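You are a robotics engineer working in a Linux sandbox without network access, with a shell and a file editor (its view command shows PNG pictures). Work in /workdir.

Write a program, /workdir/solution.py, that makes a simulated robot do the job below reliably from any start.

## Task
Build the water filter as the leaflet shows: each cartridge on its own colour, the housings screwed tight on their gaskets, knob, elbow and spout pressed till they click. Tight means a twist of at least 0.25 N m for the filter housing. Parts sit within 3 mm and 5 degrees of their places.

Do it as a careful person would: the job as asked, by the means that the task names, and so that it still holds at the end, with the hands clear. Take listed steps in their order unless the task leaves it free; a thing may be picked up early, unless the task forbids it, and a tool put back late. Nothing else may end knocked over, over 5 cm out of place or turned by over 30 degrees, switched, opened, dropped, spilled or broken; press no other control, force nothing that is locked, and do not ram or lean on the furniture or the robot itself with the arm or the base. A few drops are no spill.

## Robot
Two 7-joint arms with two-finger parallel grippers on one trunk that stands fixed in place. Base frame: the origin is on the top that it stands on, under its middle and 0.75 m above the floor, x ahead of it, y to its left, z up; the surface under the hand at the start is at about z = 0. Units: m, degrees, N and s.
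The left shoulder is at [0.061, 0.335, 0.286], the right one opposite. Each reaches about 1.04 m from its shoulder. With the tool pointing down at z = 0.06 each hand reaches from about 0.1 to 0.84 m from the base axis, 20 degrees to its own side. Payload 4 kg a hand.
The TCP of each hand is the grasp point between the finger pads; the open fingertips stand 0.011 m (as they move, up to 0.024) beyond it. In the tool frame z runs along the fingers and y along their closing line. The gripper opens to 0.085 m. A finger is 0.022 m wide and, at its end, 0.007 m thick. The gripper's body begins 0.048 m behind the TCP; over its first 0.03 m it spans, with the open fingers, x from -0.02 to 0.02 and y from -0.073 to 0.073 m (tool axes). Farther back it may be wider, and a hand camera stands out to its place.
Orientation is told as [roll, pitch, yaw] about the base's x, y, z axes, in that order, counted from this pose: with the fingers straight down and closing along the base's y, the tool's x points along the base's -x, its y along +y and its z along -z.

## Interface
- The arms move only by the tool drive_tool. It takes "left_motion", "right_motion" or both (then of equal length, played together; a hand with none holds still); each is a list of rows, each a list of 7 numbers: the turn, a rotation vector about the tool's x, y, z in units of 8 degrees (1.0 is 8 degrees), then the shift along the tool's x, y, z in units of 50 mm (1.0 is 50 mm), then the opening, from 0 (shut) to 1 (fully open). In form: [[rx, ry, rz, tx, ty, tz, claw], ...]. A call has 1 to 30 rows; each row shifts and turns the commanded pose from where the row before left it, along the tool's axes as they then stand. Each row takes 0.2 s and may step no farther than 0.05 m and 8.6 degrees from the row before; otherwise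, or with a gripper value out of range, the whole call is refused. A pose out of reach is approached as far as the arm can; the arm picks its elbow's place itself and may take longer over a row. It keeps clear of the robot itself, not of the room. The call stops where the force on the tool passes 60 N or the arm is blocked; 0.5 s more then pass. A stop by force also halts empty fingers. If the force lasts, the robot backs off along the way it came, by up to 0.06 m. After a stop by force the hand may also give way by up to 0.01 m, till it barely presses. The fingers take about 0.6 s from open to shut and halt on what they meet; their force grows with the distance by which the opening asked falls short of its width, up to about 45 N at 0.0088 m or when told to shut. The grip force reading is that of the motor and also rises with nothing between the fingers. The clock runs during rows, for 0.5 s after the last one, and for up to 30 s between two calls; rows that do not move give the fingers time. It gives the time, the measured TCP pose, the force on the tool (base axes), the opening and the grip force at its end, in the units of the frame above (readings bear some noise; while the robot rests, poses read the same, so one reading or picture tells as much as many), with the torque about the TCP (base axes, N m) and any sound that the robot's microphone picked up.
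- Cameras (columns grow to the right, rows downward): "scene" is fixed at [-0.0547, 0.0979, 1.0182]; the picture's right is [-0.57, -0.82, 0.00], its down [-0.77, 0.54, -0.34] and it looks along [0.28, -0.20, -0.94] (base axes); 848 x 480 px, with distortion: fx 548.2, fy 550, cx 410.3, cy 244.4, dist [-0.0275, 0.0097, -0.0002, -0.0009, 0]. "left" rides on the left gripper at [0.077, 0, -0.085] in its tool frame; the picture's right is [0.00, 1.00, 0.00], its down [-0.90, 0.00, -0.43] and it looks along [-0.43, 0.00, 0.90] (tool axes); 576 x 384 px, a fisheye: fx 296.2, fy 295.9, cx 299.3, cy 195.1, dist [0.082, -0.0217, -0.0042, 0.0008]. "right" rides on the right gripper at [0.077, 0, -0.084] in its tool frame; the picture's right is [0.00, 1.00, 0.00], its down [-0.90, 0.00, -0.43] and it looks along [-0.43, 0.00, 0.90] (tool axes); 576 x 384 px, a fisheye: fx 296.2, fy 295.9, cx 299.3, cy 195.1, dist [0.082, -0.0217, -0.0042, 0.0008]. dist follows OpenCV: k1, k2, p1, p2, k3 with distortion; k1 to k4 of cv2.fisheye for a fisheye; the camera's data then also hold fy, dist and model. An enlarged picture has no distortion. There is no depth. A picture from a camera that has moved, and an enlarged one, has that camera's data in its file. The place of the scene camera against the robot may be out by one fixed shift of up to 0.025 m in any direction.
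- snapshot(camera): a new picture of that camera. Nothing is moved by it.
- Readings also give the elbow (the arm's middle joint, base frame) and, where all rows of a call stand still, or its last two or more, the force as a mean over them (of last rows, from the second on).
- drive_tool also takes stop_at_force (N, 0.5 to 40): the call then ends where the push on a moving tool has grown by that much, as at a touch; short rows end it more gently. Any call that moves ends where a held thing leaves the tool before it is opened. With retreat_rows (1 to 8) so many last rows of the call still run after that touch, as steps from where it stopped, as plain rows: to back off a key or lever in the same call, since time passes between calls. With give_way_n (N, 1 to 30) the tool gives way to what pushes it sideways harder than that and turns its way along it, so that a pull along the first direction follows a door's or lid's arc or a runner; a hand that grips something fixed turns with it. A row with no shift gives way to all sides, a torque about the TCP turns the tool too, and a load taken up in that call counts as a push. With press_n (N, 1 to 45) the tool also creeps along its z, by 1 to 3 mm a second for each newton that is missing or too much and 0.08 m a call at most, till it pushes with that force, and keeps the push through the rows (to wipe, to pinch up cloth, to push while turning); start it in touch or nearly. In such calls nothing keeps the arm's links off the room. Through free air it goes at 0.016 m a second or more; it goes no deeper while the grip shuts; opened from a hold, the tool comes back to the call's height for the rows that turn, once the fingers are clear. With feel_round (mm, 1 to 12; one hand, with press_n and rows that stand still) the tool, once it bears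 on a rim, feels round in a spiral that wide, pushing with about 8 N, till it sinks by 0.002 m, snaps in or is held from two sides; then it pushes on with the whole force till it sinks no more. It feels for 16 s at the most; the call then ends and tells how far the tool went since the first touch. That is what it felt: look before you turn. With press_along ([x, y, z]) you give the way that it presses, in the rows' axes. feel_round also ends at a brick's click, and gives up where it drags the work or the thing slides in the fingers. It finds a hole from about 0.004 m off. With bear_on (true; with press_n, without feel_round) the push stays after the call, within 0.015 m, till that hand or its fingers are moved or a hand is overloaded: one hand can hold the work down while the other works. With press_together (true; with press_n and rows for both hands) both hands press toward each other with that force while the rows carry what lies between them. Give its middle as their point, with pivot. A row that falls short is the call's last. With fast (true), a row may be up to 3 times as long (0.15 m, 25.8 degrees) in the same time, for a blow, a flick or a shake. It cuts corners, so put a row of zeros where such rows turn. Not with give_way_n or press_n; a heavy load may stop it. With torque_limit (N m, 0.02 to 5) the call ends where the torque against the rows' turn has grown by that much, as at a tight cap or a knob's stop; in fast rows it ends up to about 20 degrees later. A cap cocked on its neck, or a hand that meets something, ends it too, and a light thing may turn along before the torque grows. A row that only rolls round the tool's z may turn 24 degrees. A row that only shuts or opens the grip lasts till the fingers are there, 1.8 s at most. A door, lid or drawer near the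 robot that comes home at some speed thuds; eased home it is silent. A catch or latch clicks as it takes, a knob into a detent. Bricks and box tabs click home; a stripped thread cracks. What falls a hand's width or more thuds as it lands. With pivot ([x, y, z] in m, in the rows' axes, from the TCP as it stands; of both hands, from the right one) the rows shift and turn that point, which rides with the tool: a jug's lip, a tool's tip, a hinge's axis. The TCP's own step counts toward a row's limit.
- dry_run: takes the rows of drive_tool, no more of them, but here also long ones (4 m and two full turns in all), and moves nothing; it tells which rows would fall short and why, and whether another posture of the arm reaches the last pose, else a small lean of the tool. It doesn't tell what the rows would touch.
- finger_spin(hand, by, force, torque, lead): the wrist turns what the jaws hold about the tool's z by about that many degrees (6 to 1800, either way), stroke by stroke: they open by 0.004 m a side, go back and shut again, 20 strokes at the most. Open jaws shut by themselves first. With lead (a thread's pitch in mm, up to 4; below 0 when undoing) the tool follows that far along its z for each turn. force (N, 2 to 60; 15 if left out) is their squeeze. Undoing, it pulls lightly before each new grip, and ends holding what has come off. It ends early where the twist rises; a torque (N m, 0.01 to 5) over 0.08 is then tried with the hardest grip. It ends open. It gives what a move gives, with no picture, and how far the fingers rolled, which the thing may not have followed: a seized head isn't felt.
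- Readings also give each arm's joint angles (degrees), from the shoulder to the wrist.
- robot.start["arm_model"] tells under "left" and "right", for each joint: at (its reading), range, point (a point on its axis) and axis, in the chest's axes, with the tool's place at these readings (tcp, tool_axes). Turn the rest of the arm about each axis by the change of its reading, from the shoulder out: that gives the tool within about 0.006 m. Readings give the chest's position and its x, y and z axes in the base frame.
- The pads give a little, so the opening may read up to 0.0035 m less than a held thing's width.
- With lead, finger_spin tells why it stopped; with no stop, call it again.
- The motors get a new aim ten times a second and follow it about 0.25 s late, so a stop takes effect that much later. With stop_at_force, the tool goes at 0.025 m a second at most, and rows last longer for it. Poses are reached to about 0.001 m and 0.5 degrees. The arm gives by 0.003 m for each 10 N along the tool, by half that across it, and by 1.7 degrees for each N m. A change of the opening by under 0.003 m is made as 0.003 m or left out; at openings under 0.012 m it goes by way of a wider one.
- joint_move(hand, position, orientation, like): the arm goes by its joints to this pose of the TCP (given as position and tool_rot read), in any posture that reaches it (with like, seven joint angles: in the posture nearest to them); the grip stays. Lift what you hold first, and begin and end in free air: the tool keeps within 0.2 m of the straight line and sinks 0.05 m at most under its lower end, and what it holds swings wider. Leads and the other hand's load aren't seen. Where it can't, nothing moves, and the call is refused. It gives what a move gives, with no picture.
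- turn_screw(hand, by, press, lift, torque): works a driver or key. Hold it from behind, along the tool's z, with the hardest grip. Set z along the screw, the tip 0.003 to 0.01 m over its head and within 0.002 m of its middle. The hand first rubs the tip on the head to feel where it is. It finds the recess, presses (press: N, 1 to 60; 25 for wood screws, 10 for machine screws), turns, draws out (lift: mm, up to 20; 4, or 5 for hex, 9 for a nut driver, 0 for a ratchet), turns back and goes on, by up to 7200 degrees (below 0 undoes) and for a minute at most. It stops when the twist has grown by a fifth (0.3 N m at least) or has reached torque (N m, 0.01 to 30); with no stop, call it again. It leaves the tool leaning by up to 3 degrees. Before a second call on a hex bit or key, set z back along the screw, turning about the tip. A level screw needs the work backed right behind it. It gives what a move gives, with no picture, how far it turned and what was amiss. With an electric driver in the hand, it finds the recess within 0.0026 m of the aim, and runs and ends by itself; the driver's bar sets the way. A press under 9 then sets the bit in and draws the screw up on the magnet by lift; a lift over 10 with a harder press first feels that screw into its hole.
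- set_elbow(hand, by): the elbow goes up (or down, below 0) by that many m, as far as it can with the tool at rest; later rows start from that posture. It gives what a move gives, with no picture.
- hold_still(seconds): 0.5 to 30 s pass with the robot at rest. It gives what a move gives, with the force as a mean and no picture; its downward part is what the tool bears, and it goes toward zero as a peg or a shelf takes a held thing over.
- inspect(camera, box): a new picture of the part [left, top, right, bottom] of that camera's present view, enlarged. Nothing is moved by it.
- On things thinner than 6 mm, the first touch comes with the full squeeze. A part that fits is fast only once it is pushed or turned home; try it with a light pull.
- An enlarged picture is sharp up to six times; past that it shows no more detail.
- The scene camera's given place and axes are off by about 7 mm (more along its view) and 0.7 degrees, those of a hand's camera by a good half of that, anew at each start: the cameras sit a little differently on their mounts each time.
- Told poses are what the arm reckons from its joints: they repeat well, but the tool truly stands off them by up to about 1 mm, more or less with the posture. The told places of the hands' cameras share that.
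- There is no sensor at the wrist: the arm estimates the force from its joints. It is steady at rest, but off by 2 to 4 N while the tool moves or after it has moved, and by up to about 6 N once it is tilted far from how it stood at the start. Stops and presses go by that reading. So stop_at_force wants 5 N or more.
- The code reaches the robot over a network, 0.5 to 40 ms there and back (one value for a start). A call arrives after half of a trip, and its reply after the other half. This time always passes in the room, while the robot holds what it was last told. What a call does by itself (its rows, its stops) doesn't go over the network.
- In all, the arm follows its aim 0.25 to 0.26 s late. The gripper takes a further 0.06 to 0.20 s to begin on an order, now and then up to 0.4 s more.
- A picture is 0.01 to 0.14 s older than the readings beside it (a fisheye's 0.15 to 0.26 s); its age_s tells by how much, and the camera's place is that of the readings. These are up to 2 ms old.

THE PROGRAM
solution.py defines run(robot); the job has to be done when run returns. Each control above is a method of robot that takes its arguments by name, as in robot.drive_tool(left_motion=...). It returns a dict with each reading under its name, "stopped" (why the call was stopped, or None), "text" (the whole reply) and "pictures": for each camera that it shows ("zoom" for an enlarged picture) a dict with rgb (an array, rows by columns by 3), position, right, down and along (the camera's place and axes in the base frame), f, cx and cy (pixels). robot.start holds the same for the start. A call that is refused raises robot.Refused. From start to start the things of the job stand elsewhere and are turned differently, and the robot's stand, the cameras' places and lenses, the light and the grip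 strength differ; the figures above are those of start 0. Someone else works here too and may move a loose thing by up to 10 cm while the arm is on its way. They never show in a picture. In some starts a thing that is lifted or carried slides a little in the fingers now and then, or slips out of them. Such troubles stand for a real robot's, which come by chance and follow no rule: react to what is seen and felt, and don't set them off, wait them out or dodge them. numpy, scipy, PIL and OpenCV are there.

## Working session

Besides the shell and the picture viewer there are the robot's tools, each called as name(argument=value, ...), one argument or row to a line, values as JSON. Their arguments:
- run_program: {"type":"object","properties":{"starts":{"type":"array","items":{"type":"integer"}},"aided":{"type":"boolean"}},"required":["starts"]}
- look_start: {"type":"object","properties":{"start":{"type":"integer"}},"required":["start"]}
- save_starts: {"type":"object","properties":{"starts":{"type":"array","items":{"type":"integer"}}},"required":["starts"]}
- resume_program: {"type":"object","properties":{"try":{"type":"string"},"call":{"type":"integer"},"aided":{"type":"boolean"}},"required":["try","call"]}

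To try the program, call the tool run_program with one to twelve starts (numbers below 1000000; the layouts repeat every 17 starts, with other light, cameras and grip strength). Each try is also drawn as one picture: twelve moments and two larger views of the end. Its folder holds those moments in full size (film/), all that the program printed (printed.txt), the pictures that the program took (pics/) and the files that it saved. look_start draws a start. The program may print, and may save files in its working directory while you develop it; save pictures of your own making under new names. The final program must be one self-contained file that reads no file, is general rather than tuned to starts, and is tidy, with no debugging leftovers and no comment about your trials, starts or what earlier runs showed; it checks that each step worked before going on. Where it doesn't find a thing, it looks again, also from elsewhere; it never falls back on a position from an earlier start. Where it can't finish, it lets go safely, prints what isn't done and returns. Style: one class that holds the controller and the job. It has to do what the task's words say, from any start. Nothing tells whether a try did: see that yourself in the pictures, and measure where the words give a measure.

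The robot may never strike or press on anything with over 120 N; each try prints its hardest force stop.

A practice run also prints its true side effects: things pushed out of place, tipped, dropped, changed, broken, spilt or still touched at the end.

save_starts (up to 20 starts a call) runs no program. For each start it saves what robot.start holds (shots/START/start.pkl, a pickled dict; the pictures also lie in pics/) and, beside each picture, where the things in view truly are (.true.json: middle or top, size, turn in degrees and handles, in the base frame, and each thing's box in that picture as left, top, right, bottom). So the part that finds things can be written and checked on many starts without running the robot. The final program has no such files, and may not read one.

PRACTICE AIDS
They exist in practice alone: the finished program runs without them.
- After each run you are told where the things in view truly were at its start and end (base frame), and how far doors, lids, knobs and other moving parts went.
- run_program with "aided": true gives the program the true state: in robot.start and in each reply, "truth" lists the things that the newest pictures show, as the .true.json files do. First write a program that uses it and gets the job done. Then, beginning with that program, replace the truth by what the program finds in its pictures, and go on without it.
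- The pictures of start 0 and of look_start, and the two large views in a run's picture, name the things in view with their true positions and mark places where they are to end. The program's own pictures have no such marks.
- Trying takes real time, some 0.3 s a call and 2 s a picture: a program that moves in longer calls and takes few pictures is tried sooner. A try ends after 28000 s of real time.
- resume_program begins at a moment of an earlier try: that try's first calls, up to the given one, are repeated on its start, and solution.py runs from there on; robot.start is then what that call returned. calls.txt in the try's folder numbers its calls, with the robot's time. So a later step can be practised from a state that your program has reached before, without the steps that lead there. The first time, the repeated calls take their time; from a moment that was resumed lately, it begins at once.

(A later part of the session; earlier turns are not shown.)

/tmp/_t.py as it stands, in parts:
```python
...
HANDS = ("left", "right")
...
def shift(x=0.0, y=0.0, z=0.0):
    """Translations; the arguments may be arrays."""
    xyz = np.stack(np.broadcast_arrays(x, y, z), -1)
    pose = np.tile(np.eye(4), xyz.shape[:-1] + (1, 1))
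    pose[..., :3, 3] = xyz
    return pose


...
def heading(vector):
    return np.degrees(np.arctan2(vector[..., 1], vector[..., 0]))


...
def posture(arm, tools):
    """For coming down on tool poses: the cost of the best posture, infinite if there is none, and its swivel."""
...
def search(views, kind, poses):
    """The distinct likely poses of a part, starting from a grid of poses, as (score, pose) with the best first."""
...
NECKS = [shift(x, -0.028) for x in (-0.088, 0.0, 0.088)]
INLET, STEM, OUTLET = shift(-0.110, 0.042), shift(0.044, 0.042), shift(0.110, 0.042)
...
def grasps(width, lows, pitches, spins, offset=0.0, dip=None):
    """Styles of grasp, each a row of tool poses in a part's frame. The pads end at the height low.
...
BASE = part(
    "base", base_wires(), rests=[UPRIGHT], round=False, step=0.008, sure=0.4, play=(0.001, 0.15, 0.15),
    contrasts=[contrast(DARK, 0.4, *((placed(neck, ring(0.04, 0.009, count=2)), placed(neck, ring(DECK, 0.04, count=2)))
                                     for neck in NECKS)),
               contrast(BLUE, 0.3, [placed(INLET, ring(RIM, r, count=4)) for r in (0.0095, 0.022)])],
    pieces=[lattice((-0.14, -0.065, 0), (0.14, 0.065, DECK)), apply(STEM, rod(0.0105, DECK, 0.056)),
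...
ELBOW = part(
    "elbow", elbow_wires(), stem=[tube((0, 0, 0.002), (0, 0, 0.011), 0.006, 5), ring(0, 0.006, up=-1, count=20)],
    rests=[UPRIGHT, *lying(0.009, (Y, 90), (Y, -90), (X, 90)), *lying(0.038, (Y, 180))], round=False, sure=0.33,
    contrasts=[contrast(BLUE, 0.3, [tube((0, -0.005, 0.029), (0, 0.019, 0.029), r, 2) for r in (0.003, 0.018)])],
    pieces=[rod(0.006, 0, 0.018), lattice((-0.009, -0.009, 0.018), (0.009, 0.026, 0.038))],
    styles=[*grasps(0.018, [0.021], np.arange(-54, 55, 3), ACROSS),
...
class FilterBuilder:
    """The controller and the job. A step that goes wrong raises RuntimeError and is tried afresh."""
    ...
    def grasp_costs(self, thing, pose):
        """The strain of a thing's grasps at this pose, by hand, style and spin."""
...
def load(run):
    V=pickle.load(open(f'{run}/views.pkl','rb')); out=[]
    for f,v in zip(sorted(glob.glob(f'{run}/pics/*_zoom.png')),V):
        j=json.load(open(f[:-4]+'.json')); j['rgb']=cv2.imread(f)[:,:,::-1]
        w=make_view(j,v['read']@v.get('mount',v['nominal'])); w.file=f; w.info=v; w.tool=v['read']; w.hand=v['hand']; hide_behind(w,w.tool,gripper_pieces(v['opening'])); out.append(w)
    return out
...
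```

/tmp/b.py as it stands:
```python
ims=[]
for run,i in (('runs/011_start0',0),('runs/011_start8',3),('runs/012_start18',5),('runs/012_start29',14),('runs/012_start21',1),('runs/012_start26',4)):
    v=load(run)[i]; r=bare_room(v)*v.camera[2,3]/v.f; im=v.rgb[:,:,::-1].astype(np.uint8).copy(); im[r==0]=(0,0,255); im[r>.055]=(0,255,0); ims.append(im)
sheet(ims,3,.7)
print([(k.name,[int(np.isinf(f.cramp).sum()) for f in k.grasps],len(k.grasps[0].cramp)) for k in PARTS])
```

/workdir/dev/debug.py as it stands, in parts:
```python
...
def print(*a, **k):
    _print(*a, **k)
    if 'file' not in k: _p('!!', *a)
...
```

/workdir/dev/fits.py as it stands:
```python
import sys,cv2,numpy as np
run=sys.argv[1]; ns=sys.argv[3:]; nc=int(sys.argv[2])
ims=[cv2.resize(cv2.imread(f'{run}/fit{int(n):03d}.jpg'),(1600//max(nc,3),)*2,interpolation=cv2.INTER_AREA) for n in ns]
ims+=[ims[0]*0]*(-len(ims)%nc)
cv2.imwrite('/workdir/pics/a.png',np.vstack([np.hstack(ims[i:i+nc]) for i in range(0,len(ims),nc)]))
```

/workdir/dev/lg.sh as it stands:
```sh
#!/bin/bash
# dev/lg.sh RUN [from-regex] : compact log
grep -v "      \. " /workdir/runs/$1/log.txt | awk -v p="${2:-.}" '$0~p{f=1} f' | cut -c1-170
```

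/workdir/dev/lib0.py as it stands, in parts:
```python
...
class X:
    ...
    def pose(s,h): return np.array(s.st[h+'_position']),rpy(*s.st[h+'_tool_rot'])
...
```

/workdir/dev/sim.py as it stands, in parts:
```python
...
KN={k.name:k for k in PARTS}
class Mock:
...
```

```bash
cd /workdir; awk '$1>=962 && $1<=1082' runs/023_start42/log.txt | cut -c1-260 | head -70
```

```text
 962.8    bare spots [[0.44, -0.57, 0.0], [0.24, -0.44, 0.0], [0.23, -0.54, 0.0], [0.46, 0.21, 0.0], [0.41, 0.3, 0.0]]
 962.8   plan housing right cost 10.9 tilt 29 w 0.055 [ 0.0099 -0.4249  0.0323] lean 90 via (440.0 -620.0 28.0|-69.3 69.3 69.3)
 971.7       . j l 0 [459.8, 421.0, 419.5] F [0.3, 0.2, 2.0] T 0.01 w 0.0852 q [3, 4] 
 974.3       . j r 0 [0.4, -442.3, 120.5] F [-1.7, -2.7, 2.3] T -0.07 w 0.0852 q [3, 1] 
 975.3       . d r 1 [0.6, -442.4, 99.1] F [-1.0, -0.4, 1.6] T 0.03 w 0.0852 q [3, 2] 
 976.8       . d r 3 [0.6, -442.4, 98.9] F [-0.9, -0.2, 1.6] T 0.03 w 0.0692 q [3, 2] 
 977.9    follow housing #92 0.30 True d (5.1 -0.9 -3.3|-0.4 0.2 2.2)
 978.9       . d r 1 [6.0, -444.4, 96.5] F [-2.1, -0.4, 1.1] T -0.09 w 0.0692 q [2, 1] 
 978.9       . settled (0.1 0.0 -0.6|-0.0 -0.2 -0.0)
 981.9       . d r 12 [6.4, -445.0, 39.3] F [-0.4, 0.8, 1.7] T -0.05 w 0.0692 q [2, 2] 8 
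 982.9    follow housing #93 0.27 True d (0.9 2.1 -0.1|0.1 -0.0 0.8)
 983.9       . d r 1 [7.2, -442.3, 39.4] F [-0.4, 0.8, 1.8] T -0.03 w 0.0692 q [2, 2] 
 983.9       . settled (0.2 0.1 -0.1|0.0 -0.1 -0.2)
 985.5       . d r 3 [7.1, -442.3, 39.4] F [-0.3, 0.9, 1.9] T -0.02 w 0.0548 q [2, 2] 
 987.2       . d r 6 [7.3, -441.3, 69.3] F [0.5, 0.0, 0.4] T -0.06 w 0.0548 q [3, 2] 20 
 987.2   set_down
 987.2 !! housing: there is no free way for the right hand
 987.2   insert
 987.2 !! housing: the housing can't be put there as it is held
 987.2   set_down
 993.6       . d r 15 [6.5, -440.5, 423.9] F [0.7, -2.2, 0.0] T -0.01 w 0.0548 q [2, 1] 
 994.4       . d r 1 [6.6, -440.4, 423.9] F [0.9, -2.3, 0.3] T 0.01 w 0.0548 q [2, 1] 
 995.1       . d r 1 [6.6, -440.3, 424.8] F [1.2, -2.1, 0.2] T 0.15 w 0.0548 q [-5, 2] 
 995.1 !! housing: the right hand falls short
 995.1   set_down
 996.5       . d r 1 [6.6, -440.4, 424.7] F [1.1, -2.2, 0.0] T 0.15 w 0.0548 q [-5, 2] 
 997.3       . d r 1 [6.7, -440.3, 424.8] F [1.1, -2.0, 0.0] T 0.1 w 0.0548 q [-10, 3] 
 998.0       . d r 1 [5.8, -440.6, 425.7] F [1.1, -1.4, 0.3] T 0.04 w 0.0548 q [-10, 2] 
 998.0 !! housing: the right hand falls short
 998.0   set_down
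 999.4       . d r 1 [5.8, -440.6, 425.7] F [1.4, -1.6, 0.4] T 0.06 w 0.0548 q [-16, 3] 
1000.2       . d r 1 [5.8, -440.6, 425.7] F [1.4, -1.8, 0.3] T 0.06 w 0.0548 q [-16, 3] 
1000.9       . d r 1 [6.2, -441.0, 425.9] F [1.8, -1.4, 0.7] T 0.09 w 0.0548 q [-16, 4] 
1000.9 !! housing: the right hand falls short
1000.9   set_down
1002.4       . d r 1 [5.4, -441.6, 426.8] F [2.0, -1.1, 0.2] T 0.03 w 0.0548 q [-21, 5] 
1003.1       . d r 1 [5.4, -441.5, 426.7] F [1.9, -1.1, 0.0] T 0.03 w 0.0548 q [-21, 5] 
1003.8       . d r 1 [5.6, -441.5, 427.5] F [2.1, -0.5, 0.9] T 0.11 w 0.0548 q [-21, 5] 
1003.8 !! housing: the right hand falls short
1003.8   set_down
1005.2       . d r 1 [5.6, -441.5, 427.4] F [2.0, -0.4, 1.0] T 0.09 w 0.0548 q [-21, 5] 
1006.0       . d r 1 [5.6, -441.5, 427.4] F [2.1, -0.6, 0.8] T 0.11 w 0.0548 q [-21, 5] 
1006.7       . d r 1 [5.7, -441.6, 428.3] F [2.1, -0.5, 0.7] T 0.15 w 0.0548 q [-21, 5] 
1007.6       . d r 1 [5.7, -441.5, 428.2] F [2.1, -0.4, 0.7] T 0.13 w 0.0548 q [-21, 5] 
1008.4       . d r 1 [5.7, -441.5, 428.2] F [2.1, -0.6, 0.7] T 0.15 w 0.0548 q [-21, 5] 
1009.1       . d r 1 [4.8, -441.9, 429.2] F [2.2, -0.1, 0.6] T 0.15 w 0.0548 q [-21, 5] 
1009.9       . d r 1 [4.8, -441.9, 429.2] F [2.0, -0.2, 0.7] T 0.15 w 0.0548 q [-21, 5] 
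1010.6       . d r 1 [4.8, -441.9, 428.9] F [1.9, -0.2, 0.7] T 0.11 w 0.0548 q [-20, 6] 
1011.4       . d r 1 [4.8, -441.8, 429.0] F [1.9, -0.2, 0.7] T 0.12 w 0.0548 q [-20, 6] 
1013.9       . j r 0 [7.7, -442.5, 420.7] F [0.3, 0.9, 0.7] T -0.08 w 0.0548 q [3, 0] 
1018.2       . d r 15 [8.2, -441.5, 68.8] F [0.6, 0.3, 0.2] T 0.05 w 0.0548 q [4, 4] 
1019.2    load #94 0.27 True d (0.1 0.2 0.4|0.1 -0.0 0.2)
1020.2       . d r 1 [7.7, -441.9, 65.0] F [0.8, -0.5, -0.7] T 0.02 w 0.0548 q [4, 4] 
1021.0       . d r 1 [7.4, -443.3, 65.0] F [0.8, 0.2, 0.1] T 0.07 w 0.0548 q [4, 4] 
1021.7       . d r 1 [6.8, -442.6, 64.9] F [0.9, -0.3, 0.2] T 0.07 w 0.0548 q [4, 4] 
1021.7       . settled (0.2 0.4 -0.3|-0.2 0.4 -0.1)
1023.1       . d r 4 [8.3, -441.8, 45.1] F [-0.8, -0.4, 1.0] T 0.02 w 0.0548 q [4, 4] 8 
1025.5       . d r 8 [6.6, -443.0, 39.3] F [-0.5, -0.5, 2.5] T -0.03 w 0.0548 q [4, 5] 6 row 8 (right hand): touch
1026.9       . d r 3 [6.6, -443.0, 39.3] F [-0.7, -0.4, 2.3] T -0.04 w 0.0692 q [4, 5] 
1029.0       . d r 4 [7.2, -442.6, 120.7] F [0.0, -0.9, 1.5] T -0.01 w 0.0692 q [6, 3] 
1033.9       . j r 0 [289.2, -396.5, 342.8] F [-1.0, -0.8, 1.7] T -0.02 w 0.0692 q [1, 0] 
1035.2       . d r 3 [289.2, -396.6, 342.8] F [-1.0, -0.6, 1.8] T -0.04 w 0.0852 q [1, 0] 
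1039.0       . j r 0 [233.9, -570.9, 342.3] F [-1.3, 0.9, 1.6] T 0.02 w 0.0852 q [2, 0] 
1043.2       . j r 0 [0.1, -631.1, 380.2] F [-1.0, -0.2, 0.3] T -0.18 w 0.0852 q [11, 1] 
1046.0       . j l 0 [268.0, 178.6, 348.3] F [-0.8, 0.3, 1.5] T 0.07 w 0.0852 q [-1, 1] 
1047.0    bare spots [[0.44, -0.57, 0.0], [0.23, -0.52, 0.0], [0.49, 0.19, 0.0], [0.42, 0.28, 0.0]]
1047.0   plan housing right cost 11.1 tilt 37 w 0.055 [ 0.0154 -0.4243  0.0285] lean 90 via (194.6 -555.4 28.0|-35.2 84.9 35.2)
1054.7       . j l 0 [459.8, 420.8, 419.5] F [-2.4, 0.5, 0.2] T -0.05 w 0.0852 q [1, 4] 
1057.4       . j r 0 [22.6, -409.9, 100.2] F [-0.7, -0.5, 1.0] T -0.06 w 0.0852 q [3, 2] 
1058.8       . d r 3 [22.6, -410.0, 100.1] F [-1.0, -0.2, 0.9] T -0.1 w 0.0692 q [3, 2] 
```

```bash
cd /workdir; python3 dev/fits.py runs/023_start34 4 29 30 31 32 33 35 37 38 41 42 43 46
```

```text
(no output)
```

View /workdir/pics/a.png

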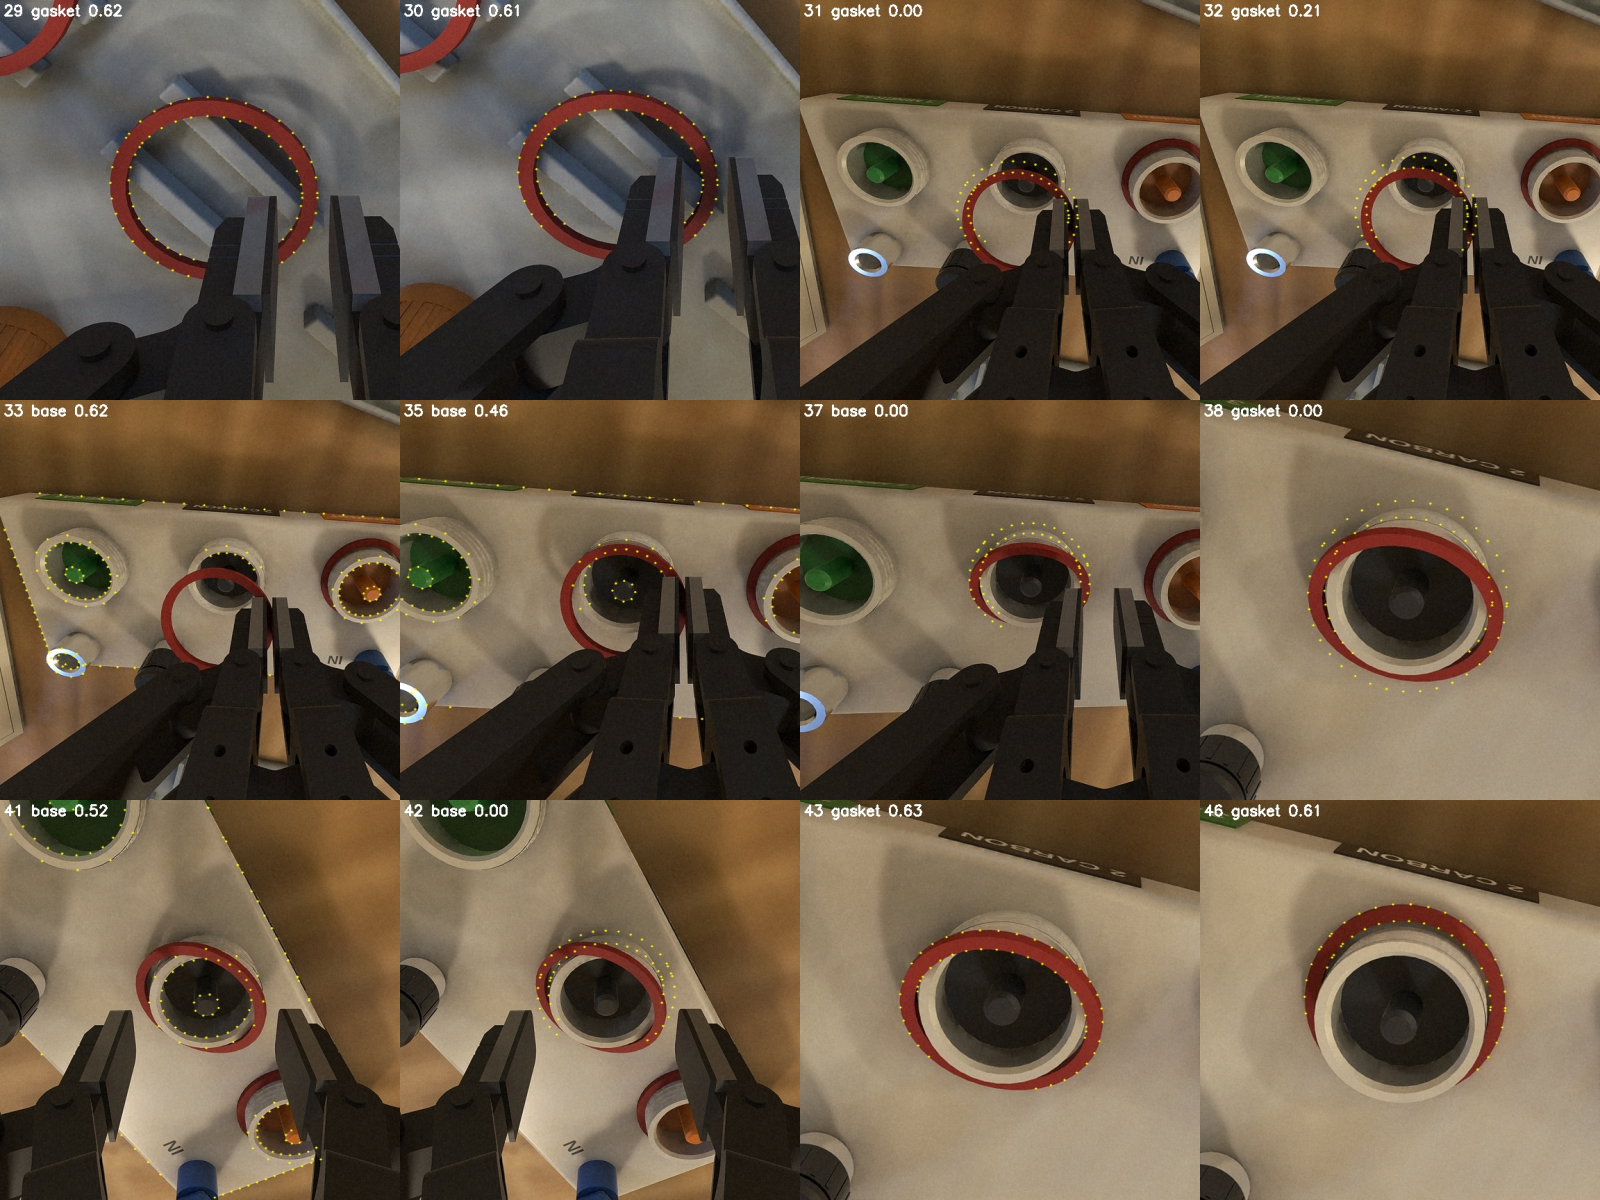

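```bash
cd /workdir; awk '$1>=928 && $1<=992' runs/023_start35/log.txt | cut -c1-200 | head -40; echo; dev/lg.sh 023_start41 "INSTALL spout" | head -70
```

```text
 928.8    follow housing #92 0.53 True d (2.0 -2.5 -0.8|-0.2 -0.0 0.9)
 929.8       . d l 1 [411.7, -324.3, 93.4] F [0.6, -0.2, 0.0] T -0.03 w 0.0692 q [-2, 46] 
 930.5       . d l 1 [412.5, -323.5, 94.8] F [-0.3, -0.3, -0.4] T -0.05 w 0.0696 q [-2, 46] 
 931.2       . d l 1 [412.8, -325.0, 94.8] F [0.0, -0.4, -0.8] T -0.07 w 0.0692 q [-2, 46] 
 931.2       . settled (0.8 -0.6 -0.0|0.1 0.1 -0.1)
 934.2       . d l 12 [412.6, -323.7, 38.1] F [-0.9, -0.9, 0.7] T 0.22 w 0.0692 q [-2, 50] 8 
 935.2    follow housing #93 0.51 True d (0.2 -0.0 -0.3|-0.3 -0.0 -0.3)
 935.2       . settled (-0.3 -0.2 -0.6|-0.1 -0.3 0.1)
 936.9       . d l 3 [412.5, -323.7, 38.3] F [-0.5, -0.5, 0.6] T 0.22 w 0.0556 q [-2, 50] 
 938.7       . d l 6 [412.2, -323.7, 68.0] F [-1.0, -0.9, -1.0] T 0.1 w 0.0556 q [-1, 49] 20 
 938.7   insert
 941.7       . d l 7 [412.0, -324.2, 219.8] F [-0.9, 0.2, -0.8] T 0.08 w 0.0556 q [1, 41] 
 944.8       . j l 0 [257.1, -108.5, 247.4] F [-1.8, -0.5, -0.9] T -0.12 w 0.0556 q [1, 42] 
 946.7       . j l 0 [247.2, -136.2, 222.6] F [-0.3, -0.6, -0.9] T 0.04 w 0.0556 q [0, 42] 
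 948.0       . j l 0 [228.3, -166.8, 220.2] F [-0.8, -0.5, -1.1] T -0.11 w 0.0556 q [-1, 42] 
 948.0 !! housing: it found no way there; nothing moved
 948.0   insert
 948.0 !! housing: it found no way there; nothing moved
 948.0   set_down
 951.4       . d l 4 [228.8, -166.1, 320.9] F [-0.9, -0.7, -1.5] T -0.13 w 0.0556 q [-2, 55] 
 953.9       . j l 0 [288.7, -221.6, 259.0] F [-1.5, -0.9, -1.9] T 0.04 w 0.0556 q [-4, 44] 
 956.4       . j l 0 [412.3, -323.7, 319.2] F [-0.6, 0.0, -0.1] T 0.2 w 0.0556 q [-1, 35] 
 959.2       . d l 11 [412.7, -324.2, 68.6] F [-0.6, -1.4, -0.2] T 0.15 w 0.0556 q [-7, 45] 
 960.2    load #94 0.50 True d (-0.3 0.6 0.3|-0.1 -0.5 0.2)
 961.2       . d l 1 [412.6, -324.3, 63.4] F [-0.1, -0.2, 0.0] T 0.14 w 0.0556 q [-7, 45] 
 961.2       . settled (0.5 0.1 0.1|0.1 -0.2 -0.0)
 962.5       . d l 4 [412.5, -323.4, 43.9] F [-0.8, 0.5, 0.5] T 0.21 w 0.0556 q [-6, 47] 8 
 964.6       . d l 8 [412.6, -324.0, 38.2] F [-1.8, -0.9, 2.5] T 0.21 w 0.0556 q [-6, 47] 6 
 966.0       . d l 3 [412.4, -324.0, 36.3] F [-0.3, -1.0, 0.5] T 0.04 w 0.0696 q [-6, 47] 
 966.0   plan housing left cost 4.8 tilt 34 w 0.055 [ 0.4122 -0.3231  0.0271] lean 90 
 967.9       . d l 4 [411.7, -323.6, 120.2] F [-0.2, -1.6, -0.8] T 0.09 w 0.0696 q [-4, 43] 
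 969.5       . j l 0 [411.7, -323.0, 120.0] F [-1.6, -1.0, 1.1] T 0.24 w 0.0696 q [-2, 60] 
 970.6       . d l 2 [412.8, -322.4, 93.8] F [-0.2, -1.6, 1.3] T 0.15 w 0.0696 q [-4, 63] 
 971.6    follow housing #95 0.49 True d (-0.6 -0.1 0.3|0.2 0.0 0.7)
 972.6       . d l 1 [411.2, -323.2, 94.6] F [1.1, 0.0, 0.0] T 0.04 w 0.0696 q [-3, 61] 
 972.6       . settled (0.4 0.5 -0.1|0.2 -0.1 -0.1)
 975.5       . d l 12 [411.5, -322.5, 36.1] F [1.3, -0.7, -0.2] T 0.34 w 0.0696 q [-7, 65] 8 
 976.6    follow housing #96 0.53 True d (-0.0 0.5 0.2|0.2 0.0 -0.1)
 976.6       . settled (-0.3 0.1 0.2|0.2 0.1 -0.2)
 978.3       . d l 3 [411.5, -322.3, 37.0] F [1.8, -0.6, -0.3] T 0.32 w 0.0556 q [-7, 65] 

1245.3 INSTALL spout
1245.3   plan spout right cost 0.3 tilt 3 w 0.009 [ 0.3556 -0.5331  0.0722] lean 3 
1260.1    follow spout #110 0.30 True d (-0.9 1.0 0.1|-0.8 1.0 -1.7)
1266.3    follow spout #111 0.29 True d (0.4 -0.5 -0.1|0.3 -0.8 1.3)
1272.0   insert
1277.3    load #112 0.00 False d (0.0 0.0 0.0|0.0 0.0 0.0)
1277.3 !! spout: the spout doesn't show in the hand
1277.3   insert
1279.7    load #113 0.21 True d (18.8 -2.8 6.4|1.5 13.7 -1.1)
1279.7    follow base #114 0.67 True d (0.9 -0.9 0.0|-0.0 0.0 -1.3)
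1283.8    load #115 0.26 True d (-4.9 0.2 -2.1|0.1 -3.2 -0.8)
1283.8    follow base #116 0.75 True d (-0.0 0.3 -0.0|-0.0 -0.0 -0.1)
1304.7    press False
1308.2    follow base #117 0.78 True d (-0.0 -0.1 -0.0|-0.0 0.0 0.0)
1308.2    forget spout [ 0.4359 -0.2716  0.0919]
1308.2 !! spout: the spout doesn't show on its seat
1405.9   found spout [ 0.071  -0.0307  0.0716] lean 3 0.32  pic 106
1438.2    forget spout [ 0.071  -0.0307  0.0716]
1438.2    locate #119 0.00 False [ 0.071  -0.0307  0.0716] lean 3 d (0.0 0.0 0.0|0.0 0.0 0.0)
1438.2   found spout [0.259  0.255  0.0117] lean 92 0.31  pic 106
1451.7    forget spout [0.259  0.255  0.0117]
1451.7    locate #120 0.00 False [0.259  0.255  0.0117] lean 92 d (0.0 0.0 0.0|0.0 0.0 0.0)
1451.7   found spout [0.2006 0.1092 0.0716] lean 2 0.29  pic 106
1458.3    forget spout [0.2006 0.1092 0.0716]
1458.3    locate #121 0.00 False [0.2006 0.1092 0.0716] lean 3 d (0.0 0.0 0.0|0.0 0.0 0.0)
1458.3   found spout [0.2493 0.2553 0.0112] lean 92 0.28  pic 106
1466.7    forget spout [0.2493 0.2553 0.0112]
1466.7    locate #122 0.00 False [0.2493 0.2553 0.0112] lean 92 d (0.0 0.0 0.0|0.0 0.0 0.0)
1501.2   found spout [ 0.071  -0.0307  0.0716] lean 3 0.00  pic 116
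1535.6    forget spout [ 0.071  -0.0307  0.0716]
1535.6    locate #123 0.00 False [ 0.071  -0.0307  0.0716] lean 3 d (0.0 0.0 0.0|0.0 0.0 0.0)
1598.2   found spout [ 0.5123 -0.76    0.0715] lean 2 0.15  pic 121
1628.7    forget spout [ 0.5123 -0.76    0.0715]
1628.7    locate #124 0.00 False [ 0.5123 -0.76    0.0715] lean 3 d (0.0 0.0 0.0|0.0 0.0 0.0)
1636.7   found spout [0.2863 0.4367 0.0716] lean 2 0.32  pic 124
1663.1    forget spout [0.2863 0.4367 0.0716]
1663.1    locate #125 0.00 False [0.2863 0.4367 0.0716] lean 3 d (0.0 0.0 0.0|0.0 0.0 0.0)
1663.1   found spout [0.2378 0.4368 0.0716] lean 3 0.29  pic 124
1670.2    forget spout [0.2378 0.4368 0.0716]
1670.2    locate #126 0.00 False [0.2378 0.4368 0.0716] lean 3 d (0.0 0.0 0.0|0.0 0.0 0.0)
1680.9   found spout [ 0.4197 -0.2403  0.0976] lean 3 0.29  pic 129
1702.5    forget spout [ 0.4197 -0.2403  0.0976]
1702.5    locate #127 0.00 False [ 0.4197 -0.2403  0.0976] lean 3 d (0.0 0.0 0.0|0.0 0.0 0.0)
1746.9   found spout [ 0.5161 -0.6934  0.0717] lean 3 0.29  pic 134
1772.0    forget spout [ 0.5161 -0.6934  0.0717]
1772.0    locate #128 0.00 False [ 0.5161 -0.6934  0.0717] lean 3 d (0.0 0.0 0.0|0.0 0.0 0.0)
1781.0   found spout [-0.0531  0.16    0.0116] lean 91 0.28  pic 137
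1781.0 !! spout: there is no free way for the left hand
1806.7    bare spots [[0.17, -0.25, 0.0], [0.47, -0.52, 0.0], [0.29, -0.47, 0.0], [0.44, -0.62, 0.0]]
1806.7   plan spout right cost 9.4 tilt 19 w 0.009 [-0.0531  0.16    0.0116] lean 91 
1817.6 !! spout: it found no way there; nothing moved
1825.2    bare spots [[0.16, -0.25, 0.0], [0.47, -0.52, 0.0], [0.29, -0.47, 0.0], [0.44, -0.62, 0.0]]
1825.2   plan spout right cost 9.4 tilt 19 w 0.009 [-0.0531  0.16    0.0116] lean 91 
1836.4 !! spout: it found no way there; nothing moved
1844.7    bare spots [[0.17, -0.25, 0.0], [0.47, -0.52, 0.0], [0.29, -0.47, 0.0], [0.44, -0.62, 0.0]]
1844.7   plan spout right cost 9.4 tilt 19 w 0.009 [-0.0531  0.16    0.0116] lean 91 
1856.1 !! spout: it found no way there; nothing moved
1863.8    bare spots [[0.16, -0.25, 0.0], [0.47, -0.52, 0.0], [0.29, -0.47, 0.0], [0.44, -0.62, 0.0]]
1863.8   plan spout right cost 9.4 tilt 19 w 0.009 [-0.0531  0.16    0.0116] lean 91 
1874.1 !! spout: it found no way there; nothing moved
1881.7    bare spots [[0.16, -0.25, 0.0], [0.47, -0.5, 0.0], [0.29, -0.47, 0.0], [0.44, -0.62, 0.0]]
1881.7   plan spout right cost 9.4 tilt 19 w 0.009 [-0.0531  0.16    0.0116] lean 91 
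1891.6 !! spout: it found no way there; nothing moved
1899.3    bare spots [[0.16, -0.25, 0.0], [0.47, -0.52, 0.0], [0.29, -0.47, 0.0], [0.44, -0.62, 0.0]]
1899.3   plan spout right cost 9.4 tilt 19 w 0.009 [-0.0531  0.16    0.0116] lean 91 
1909.3 !! spout: it found no way there; nothing moved
1917.7    bare spots [[0.16, -0.25, 0.0], [0.47, -0.51, 0.0], [0.29, -0.39, 0.0], [0.28, -0.51, 0.0], [0.44, -0.62, 0.0]]
1917.7   plan spout right cost 9.4 tilt 19 w 0.009 [-0.0531  0.16    0.0116] lean 91 
1928.9 !! spout: it found no way there; nothing moved
1928.9 !! Stopped, as the spout couldn't be fitted. Not done: spout
```

```bash
cd /workdir; grep -h "   load #" runs/0{17,18,19,20,21,22,23}*/log.txt | python3 -c "
import sys,re
n=0
for l in sys.stdin:
    m=re.search(r'd \((.*)\|(.*)\)',l); a=[float(x) for x in (m[1]+' '+m[2]).split()]; n+=1
    if max(map(abs,a[:3]))>2.2 or max(map(abs,a[3:]))>3.5 or 'False' in l: print(l.rstrip())
print(n)"; grep -H "slipped\|left the tool" runs/0{17,18,19,20,21,22,23}*/log.txt | cut -c1-220; ls runs/023_start35 | head -30; sed -n 1,5p runs/023_start35/calls.txt
```

```text
 132.8    load #3 0.65 #4 0.67 d (-2.9 -0.1 2.3|-0.4 -4.0 -0.1)
 134.3    load #3 0.26 #4 0.64 d (-2.5 -0.8 5.4|1.1 -6.4 -0.3)
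 130.7    load #3 0.43 #4 0.61 d (-3.6 -1.4 2.0|2.6 -6.1 -0.3)
 136.9    load #3 0.40 #4 0.50 d (-2.4 -0.7 2.7|1.2 -2.4 -0.2)
 132.6    load #3 0.58 #4 0.65 d (-3.7 -0.2 1.5|0.9 -6.3 0.6)
 372.5    load #43 0.40 d (-0.8 -0.6 2.3|0.2 -1.9 -0.1)
 132.8    load #3 0.60 d (-3.5 -0.6 2.3|0.5 -6.0 -0.3)
 140.6    load #3 0.53 d (0.2 0.0 6.9|0.1 0.1 0.5)
 314.9    load #35 0.58 d (-1.0 0.0 -0.1|0.2 3.9 -1.3)
 364.5    load #43 0.49 d (3.3 -0.2 12.6|0.1 0.4 -0.0)
 399.9    load #51 0.46 d (0.2 -0.4 12.3|0.2 0.1 -0.0)
 135.8    load #3 0.64 d (-3.4 -0.3 2.0|0.2 -5.7 -0.0)
 300.2    load #31 0.00 False d (0.0 0.0 0.0|0.0 0.0 0.0)
 304.0    load #32 0.21 True d (0.2 0.1 -0.5|1.1 -8.1 0.6)
1403.8    load #119 0.00 False d (0.0 0.0 0.0|0.0 0.0 0.0)
1407.6    load #120 0.20 True d (16.4 0.6 16.1|-0.1 12.1 -0.4)
1421.8    load #122 0.00 False d (0.0 0.0 0.0|0.0 0.0 0.0)
1317.9    load #121 0.44 True d (4.0 0.3 -2.4|-0.2 2.8 -0.0)
 164.6    load #3 0.60 True d (-2.9 -0.6 1.6|0.9 -4.4 0.1)
 144.4    load #3 0.52 True d (-3.4 -0.7 5.4|0.8 -9.1 -0.4)
 156.1    load #3 0.55 True d (-1.7 -0.1 5.1|-0.0 -3.0 -1.1)
 332.4    load #35 0.00 False d (0.0 0.0 0.0|0.0 0.0 0.0)
 339.6    load #36 0.00 False d (0.0 0.0 0.0|0.0 0.0 0.0)
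 423.3    load #41 0.00 False d (0.0 0.0 0.0|0.0 0.0 0.0)
 427.0    load #42 0.00 False d (0.0 0.0 0.0|0.0 0.0 0.0)
 437.1    load #43 0.22 True d (0.5 -0.2 -8.3|18.3 -6.3 -0.1)
1342.1    load #120 0.21 True d (6.8 1.3 17.7|-0.6 4.2 0.3)
1350.3    load #122 0.00 False d (0.0 0.0 0.0|0.0 0.0 0.0)
1363.4    load #123 0.22 True d (-6.7 -1.7 0.5|0.8 -3.8 -0.5)
1667.7    load #143 0.21 True d (2.1 0.0 -1.5|-0.1 4.1 -0.0)
1719.8    load #146 0.30 True d (0.2 0.1 -3.9|0.3 -0.3 0.7)
1792.5    load #151 0.32 True d (0.6 0.5 -1.1|-0.1 9.2 0.1)
 250.3    load #3 0.63 True d (-3.4 -0.2 1.9|0.0 -4.9 -0.3)
1277.3    load #112 0.00 False d (0.0 0.0 0.0|0.0 0.0 0.0)
1279.7    load #113 0.21 True d (18.8 -2.8 6.4|1.5 13.7 -1.1)
1283.8    load #115 0.26 True d (-4.9 0.2 -2.1|0.1 -3.2 -0.8)
 523.0    load #67 0.52 True d (1.6 -0.0 3.8|-0.0 -0.5 0.0)
 776.4    load #82 0.56 True d (-1.5 -0.7 2.3|0.2 -1.7 -0.3)
 179.3    load #3 0.48 True d (1.3 -0.6 8.4|0.1 10.6 1.1)
 237.5    load #7 0.57 True d (-1.8 -0.0 5.9|0.3 3.9 0.2)
397
runs/023_start38/log.txt: 329.7       . j l 0 [391.0, -153.6, 119.9] F [-0.2, 0.6, 0.7] T -0.1 w 0.0041 q [-1, 30] stopped (left hand): the held thing left the tool; the commanded pose is now the measured one heard: thud
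runs/023_start38/log.txt: 329.7 !! gasket: stopped (left hand): the held thing left the tool; the commanded pose is now the measured one
runs/023_start38/log.txt: 440.1       . d r 4 [463.7, -241.1, 28.2] F [-3.7, 0.2, -0.3] T 0.18 w 0.0024 q [4, -97] 8 row 4 (right hand): the held thing left the tool; the commanded pose is now the measured one
runs/023_start38/log.txt: 441.5 !! gasket: it slipped out of the fingers
calls.txt
film
film.png
fit001.jpg
fit002.jpg
fit003.jpg
fit004.jpg
fit005.jpg
fit006.jpg
fit007.jpg
fit008.jpg
fit009.jpg
fit010.jpg
fit011.jpg
fit012.jpg
fit013.jpg
fit014.jpg
fit015.jpg
fit016.jpg
fit017.jpg
fit018.jpg
fit019.jpg
fit020.jpg
fit021.jpg
fit022.jpg
fit023.jpg
fit024.jpg
fit025.jpg
fit026.jpg
fit027.jpg
1 4.5 s joint_move
2 8.9 s joint_move
3 10.0 s hold_still
4 10.0 s inspect
5 11.0 s hold_stillgrep: runs/019*/log.txt: No such file or directory
grep: runs/020*/log.txt: No such file or directory
grep: runs/022*/log.txt: No such file or directory
grep: runs/019*/log.txt: No such file or directory
grep: runs/020*/log.txt: No such file or directory
grep: runs/022*/log.txt: No such file or directory
```

```bash
cd /workdir; cat dev/sim.py dev/rt.py dev/r.sh dev/tools.py; cat dev/fits.py
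```

```text
import time
KN={k.name:k for k in PARTS}
class Mock:
    class Refused(Exception): pass
    def __init__(s,n): s.start=pickle.load(open(f'/workdir/shots/{n}/start.pkl','rb')); s.log=[]
    def put(s,hand,pose,q):
        J=s.J; return {hand+'_position':pose[:3,3].tolist(),hand+'_tool_rot':Rotation.from_matrix((pose@DOWN)[:3,:3]).as_euler('xyz',degrees=True).tolist(),hand+'_joint angles':list(q),'stopped':None,'text':''}
    def joint_move(s,hand,position,orientation,like):
        s.log.append((hand,np.array(s.J.state[hand+'_joint angles']),np.array(like)))
        return s.put(hand,arm_forward(s.J.arms[hand],like)[2],like)
    def drive_tool(s,left_motion=None,right_motion=None,**o):
        hand='left' if left_motion else 'right'; p=s.J.tool(hand); q=np.array(s.J.state[hand+'_joint angles']); arm=s.J.arms[hand]
        for r in left_motion or right_motion:
            p=p@shift(*np.array(r[3:6])*.05)@frame((0,0,0),Rotation.from_rotvec(np.array(r[:3])*8,degrees=True).as_matrix())
        sw=np.arange(-60,61,5); Q,room=arm_inverse(arm,np.array([p]*len(sw)),sw); q=Q[norm(Q-q,axis=1).argmin()]
        return s.put(hand,p,q)
def world(s,rng):
    m=Mock(s); J=m.J=FilterBuilder(m); T=truth(s); b=[o for o in T if o['name'].endswith('base')][0]
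    J.base=new_thing(BASE,shift(*b['centre'][:2])@turn(Z,b['yaw'])); J.things.append(J.base)
    J.ground=surroundings(body(BASE,J.base.pose)[:,0].max()+.012,J.base.pose[1,3])
    for o in sorted(T,key=lambda o:o.get('tilt',0)):
        k=KN.get(o['name'].split()[-1])
        if not k: continue
        P=shift(*o['centre'])@turn(Z,o['yaw'])@shift(*-middle(k,UPRIGHT))
        if o['tilt']>45:
            tr=cKDTree(np.vstack([body(t.kind,t.pose) for t in J.things]))
            for i in range(100):
                P=shift(*o['centre'])@turn(Z,rng.uniform(0,360))@turn(Y,90)@shift(*-middle(k,UPRIGHT))
                if tr.query(body(k,P)[::5],distance_upper_bound=.02)[0].min()>.006: break
        if o['tilt']<45: P[2,3]=o['foot_top_z'][0]
        J.things.append(new_thing(k,P)); J.things[-1].colour=np.zeros(3)
    for h in HANDS:
        q=arm_inverse(J.arms[h],RESTS[h])[0]; J.state.update(m.put(h,RESTS[h],q))
    return J
def seat_it(J,t,seat):
    t.seat=seat@shift(z=t.kind.home); t.pose=J.base.pose@t.seat
def mock_pick(J,p):
    t,h=p.thing,p.hand; pts=body(t.kind,t.pose)
    lift=shift(z=pts[:,2].max()+0.015-apply(t.pose@p.grasp,hand_cloud(p.width))[:,2].min())
    J.travel(h,lift@t.pose@p.grasp); J.drive(h,t.pose@p.grasp); J.state[h+'_gripper_width']=p.width
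    t.grip=inv(p.grasp); t.hand,t.width,t.origin,J.load=h,p.width,t.pose,t; J.rise(h,.03)
def one(s,seed):
    rng=np.random.default_rng(100*seed+s); J=world(s,rng); out=[]; J.bare_spots=lambda: out.append('BARE') or []
    for kind,seat in STEPS:
        goal=J.base.pose@seat@shift(z=kind.mouth if kind is GASKET else kind.home)
        c=J.loose(kind)
        if kind in (GASKET,CARTRIDGE):
            seat_it(J,c[0],seat); continue
        for go in range(3):
            t0=time.process_time()
            try: p=J.choose(c,goal)
            except RuntimeError as e: out.append('!!'+str(e)); t=c[0]; break
            t=p.thing; msg=''; t0=time.process_time()-t0
            try:
                mock_pick(J,p); tilt=180-lean(J.tool(p.hand)); n=len(J.robot.log)
                if p.stop is None: pose=J.base.pose@seat@shift(z=kind.hover)@J.best_spin(goal)
                else: pose=shift(z=.03)@p.stop@J.best_spin(p.stop)
                tool=pose@inv(t.grip); J.travel(p.hand,tool); L=J.robot.log[n:]
                top=max(arm_forward(J.arms[h],b)[2][2,3] for h,a,b in L)
                msg='%d>%d top %.2f'%(tilt,180-lean(tool),top)+(' via %.2f %.2f l%d'%(*p.stop[:2,3],lean(p.stop)) if p.stop is not None else '')
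                if p.stop is not None: J.drive(p.hand,shift(z=-.03)@tool); t.pose=shift(z=-.03)@pose
            except RuntimeError as e: msg='!!'+str(e)
            J.load=None
            if p.cost>4 or go or '!!' in msg: out.append('[%s %s %.1f %s %ds]'%(kind.name[:2],p.hand[0],p.cost,msg,t0))
            if p.stop is None: break
        seat_it(J,t,seat); J.load=None
        for h in HANDS: J.state.update(J.robot.put(h,RESTS[h],arm_inverse(J.arms[h],RESTS[h])[0]))
    print(s,seed,*out,flush=True)
for s in map(int,sys.argv[2:]): one(s,int(sys.argv[1]))
#!/bin/bash
cd /workdir; cat src/[a-e]_*.py dev/tools.py $1 > /tmp/_t.py; shift; python3 /tmp/_t.py "$@"
import pickle,json,glob,sys,os
np.set_printoptions(precision=4,suppress=True,linewidth=200)
def load(run):
    V=pickle.load(open(f'{run}/views.pkl','rb')); out=[]
    for f,v in zip(sorted(glob.glob(f'{run}/pics/*_zoom.png')),V):
        j=json.load(open(f[:-4]+'.json')); j['rgb']=cv2.imread(f)[:,:,::-1]
        w=make_view(j,v['read']@v.get('mount',v['nominal'])); w.file=f; w.info=v; w.tool=v['read']; w.hand=v['hand']; hide_behind(w,w.tool,gripper_pieces(v['opening'])); out.append(w)
    return out
def draw(view,model,pose,im=None,col=(0,255,255),r=12):
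    im=view.rgb[:,:,::-1].astype(np.uint8).copy() if im is None else im
    p=project(view,model,inv(view.camera)@pose); at,seen=p.at,p.seen
    for u in at[0][seen[0]]: cv2.circle(im,(int(u[0]*16),int(u[1]*16)),r,col,-1,cv2.LINE_AA,4)
    return im
def sheet(ims,nc,sc=1,out='pics/a.png'):
    ims=[cv2.resize(i,None,fx=sc,fy=sc,interpolation=cv2.INTER_AREA) for i in ims]
    ims+= [ims[0]*0]*(-len(ims)%nc)
    cv2.imwrite(out,np.vstack([np.hstack(ims[i:i+nc]) for i in range(0,len(ims),nc)]))
def onplane(view,u,pose,axis,val):
    c=inv(pose)@view.camera; d=c[:3,:3]@np.append((np.array(u,float)-view.centre)/view.f,1)
    return c[:3,3]+d*(val-c[axis,3])/d[axis]
def truth(s):
    th={}
    for c in ('scene','left','right'):
        for o in json.load(open(f'/workdir/shots/{s}/pics/000_{c}.true.json'))['things']: th[(o['name'],tuple(o['centre']))]=o
    return list(th.values())
def told(f,corr=np.zeros(6)):
    j=json.load(open(f[:-4]+'.json')); j['rgb']=cv2.imread(f)[:,:,::-1]
    v=make_view(j,camera_pose(j)@moved(np.eye(4),corr)); v.file=f; return v
def fitdims(views,build,g,pose,psig,free,spans,gsig=0.002):
    """build(g)->model ; pose may be list per view"""
    K=list(free); x=np.zeros(6+len(K)); sig=np.r_[np.maximum(psig,1e-7),[gsig]*len(K)]
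    def M(x): return build({**g,**{k:g[k]+d for k,d in zip(K,x[6:])}}),moved(pose,x[:6])
    for span in spans:
        J,O,W,S=[],[],[],[]
        ms=[M(x+e) for e in 1e-6*np.eye(len(x)+1,len(x),-1)]
        for v in views:
            pr=[(q.at,q.tangents,q.depth,q.seen) for q in (project(v,m,inv(v.camera)@p) for m,p in ms)]
            at,t,d,seen=[a[0] for a in pr[0]]; u=np.flatnonzero(seen)
            if getattr(v,'mask',None) is not None: u=u[v.mask[at[u,1].astype(int),at[u,0].astype(int)]==0]
            if len(u)<5: continue
            n=t[u,::-1]*[1,-1]/norm(t[u],axis=1,keepdims=True); w=max(span*v.f/np.median(d[u]),2)
            o,wt=nearest_edges(v,at[u],n,w)
            J.append(np.array([((p[0][0][u]-at[u])*n).sum(1)/1e-6 for p in pr[1:]]).T); O.append(o); W.append(wt); S.append(np.full(len(u),w))
        J,O,W,S=map(np.concatenate,(J,O,W,S)); st=np.zeros(len(x))
        for part in (1,.7,.5,.35,.25,.25):
            tr=W/(1+((O-J@st)/(part*S))**2)**2/(0.4*S)**2
            st=np.linalg.solve(J.T@(tr[:,None]*J)+np.diag(sig**-2),J.T@(tr*O)-x/sig**2)
        x+=st
    print('share %.2f'%np.mean((W>.2)&(abs(O-J@st)<.6*S)),'pose',(x[:3]*1e3).round(2),np.degrees(x[3:6]).round(2),{k:round(float(g[k]+d)*1e3,2) for k,d in zip(K,x[6:])})
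    return M(x)
def fitview(run,n):
    run='/workdir/runs/'+run
    F=next(f for f in pickle.load(open(f'{run}/fits.pkl','rb')) if f['n']==n)
    f=sorted(glob.glob(f'{run}/pics/*_zoom.png'))[F['pic']-1]
    j=json.load(open(f[:-4]+'.json')); j['rgb']=cv2.imread(f)[:,:,::-1]
    v=make_view(j,F['camera']); v.tool=F['tool']; v.veil=cv2.imdecode(F['veil'],-1).astype(np.float32)/1e4; v.F=F; v.file=f
    return v
import sys,cv2,numpy as np
run=sys.argv[1]; ns=sys.argv[3:]; nc=int(sys.argv[2])
ims=[cv2.resize(cv2.imread(f'{run}/fit{int(n):03d}.jpg'),(1600//max(nc,3),)*2,interpolation=cv2.INTER_AREA) for n in ns]
ims+=[ims[0]*0]*(-len(ims)%nc)
cv2.imwrite('/workdir/pics/a.png',np.vstack([np.hstack(ims[i:i+nc]) for i in range(0,len(ims),nc)]))
```

```bash
cd /workdir; cat >> dev/sim.py <<'E'
import zlib,io
class _Unp(pickle.Unpickler):
    def persistent_load(s,n): return KN[n] if isinstance(n,str) else [*NECKS,INLET,STEM,OUTLET][n]
def state(run,t):
    S=pickle.load(open(f'/workdir/runs/{run}/states.pkl','rb')); t=min(S,key=lambda u:abs(u-t))
    J=FilterBuilder.__new__(FilterBuilder); vars(J).update(_Unp(io.BytesIO(zlib.decompress(S[t]))).load())
    m=Mock(0); m.J=J; J.robot=m; J.troubles=(RuntimeError,m.Refused); J.base.kind.contrasts=BASE.contrasts[:J.base.kind.contrasts]
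    print('state at',t,sorted(S)); return J
E
cat > /tmp/a.py <<'E'
J=state('023_start46',210)
t=J.load; t.pose=t.origin; J.load=None
goal=J.base.pose@INLET@shift(z=.03)
print({h:(a.shoulder,a.links,a.limits.T) for h,a in J.arms.items()}); print('yaw',heading(t.pose[:,0]),heading(goal[:,0]),goal[:3,3])
a=J.grasp_costs(t,t.pose)[...,0]; b=J.grasp_costs(t,goal)[...,0]
for h in range(2):
  for i in range(len(ELBOW.grasps)):
    g=ELBOW.grasps[i,0]
    if ELBOW.drawbacks[i]==0 and (np.isfinite(a[h,i]) and i%3==0 or np.isfinite(a[h,i]+b[h,i])): print(HANDS[h],i,ELBOW.widths[i],g[:3,2].round(2),g[:3,0].round(1),'%.1f %.1f'%(a[h,i],b[h,i]),'post %.1f %.1f'%(posture(J.arms[HANDS[h]],t.pose@g)[0],posture(J.arms[HANDS[h]],goal@g)[0]))
E
cat dev/sim.py /tmp/a.py > /tmp/b.py; dev/r.sh /tmp/b.py
```

```text
state at 210.6 [80.0, 210.6, 283.6, 1392.9, 1654.0, 1684.0]
{'left': (array([0.0601, 0.33  , 0.2859]), array([0.4208, 0.3143, 0.3095]), array([[-175., -126., -175.,    2., -175., -117., -175.],
       [ 175.,  126.,  175.,  145.,  175.,  117.,  175.]])), 'right': (array([ 0.0599, -0.33  ,  0.2859]), array([0.4208, 0.3144, 0.3095]), array([[-175., -126., -175.,    2., -175., -117., -175.],
       [ 175.,  126.,  175.,  145.,  175.,  117.,  175.]]))}
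yaw 179.93320004478656 9.8758068327956 [ 0.2397 -0.1813  0.0291]
left 6 0.018 [ 0.    0.71 -0.71] [-0.  -0.7 -0.7] 6.4 inf post 0.9 inf
left 69 0.018 [ 0.    0.74 -0.67] [0.  0.7 0.7] 6.1 inf post 0.4 inf
right 6 0.018 [ 0.    0.71 -0.71] [-0.  -0.7 -0.7] 5.6 inf post 0.1 inf
right 69 0.018 [ 0.    0.74 -0.67] [0.  0.7 0.7] 8.1 inf post 2.5 inf
right 71 0.018 [ 0.    0.78 -0.63] [0.  0.6 0.8] 8.4 6.7 post 2.6 4.9
right 73 0.018 [ 0.    0.81 -0.59] [0.  0.6 0.8] 9.0 6.8 post 3.0 4.8
right 78 0.0346 [ 0.74  0.   -0.67] [-0.7  0.  -0.7] 7.0 inf post 1.4 inf
right 84 0.0346 [ 0.63  0.   -0.78] [-0.8  0.  -0.6] 5.5 inf post 0.4 inf
right 90 0.0346 [ 0.5   0.   -0.87] [-0.9  0.  -0.5] 4.8 inf post 0.0 inf
right 96 0.0346 [ 0.36  0.   -0.93] [-0.9  0.  -0.4] 4.5 inf post 0.0 inf
right 123 0.0346 [ 0.31 -0.   -0.95] [ 1.  -0.   0.3] 6.8 inf post 2.4 inf
right 129 0.0346 [ 0.45 -0.   -0.89] [ 0.9 -0.   0.5] 7.1 inf post 2.5 inf
right 135 0.0346 [ 0.59 -0.   -0.81] [ 0.8 -0.   0.6] 7.6 inf post 2.6 inf
right 141 0.0346 [ 0.71 -0.   -0.71] [ 0.7 -0.   0.7] 9.1 inf post 3.6 inf
```

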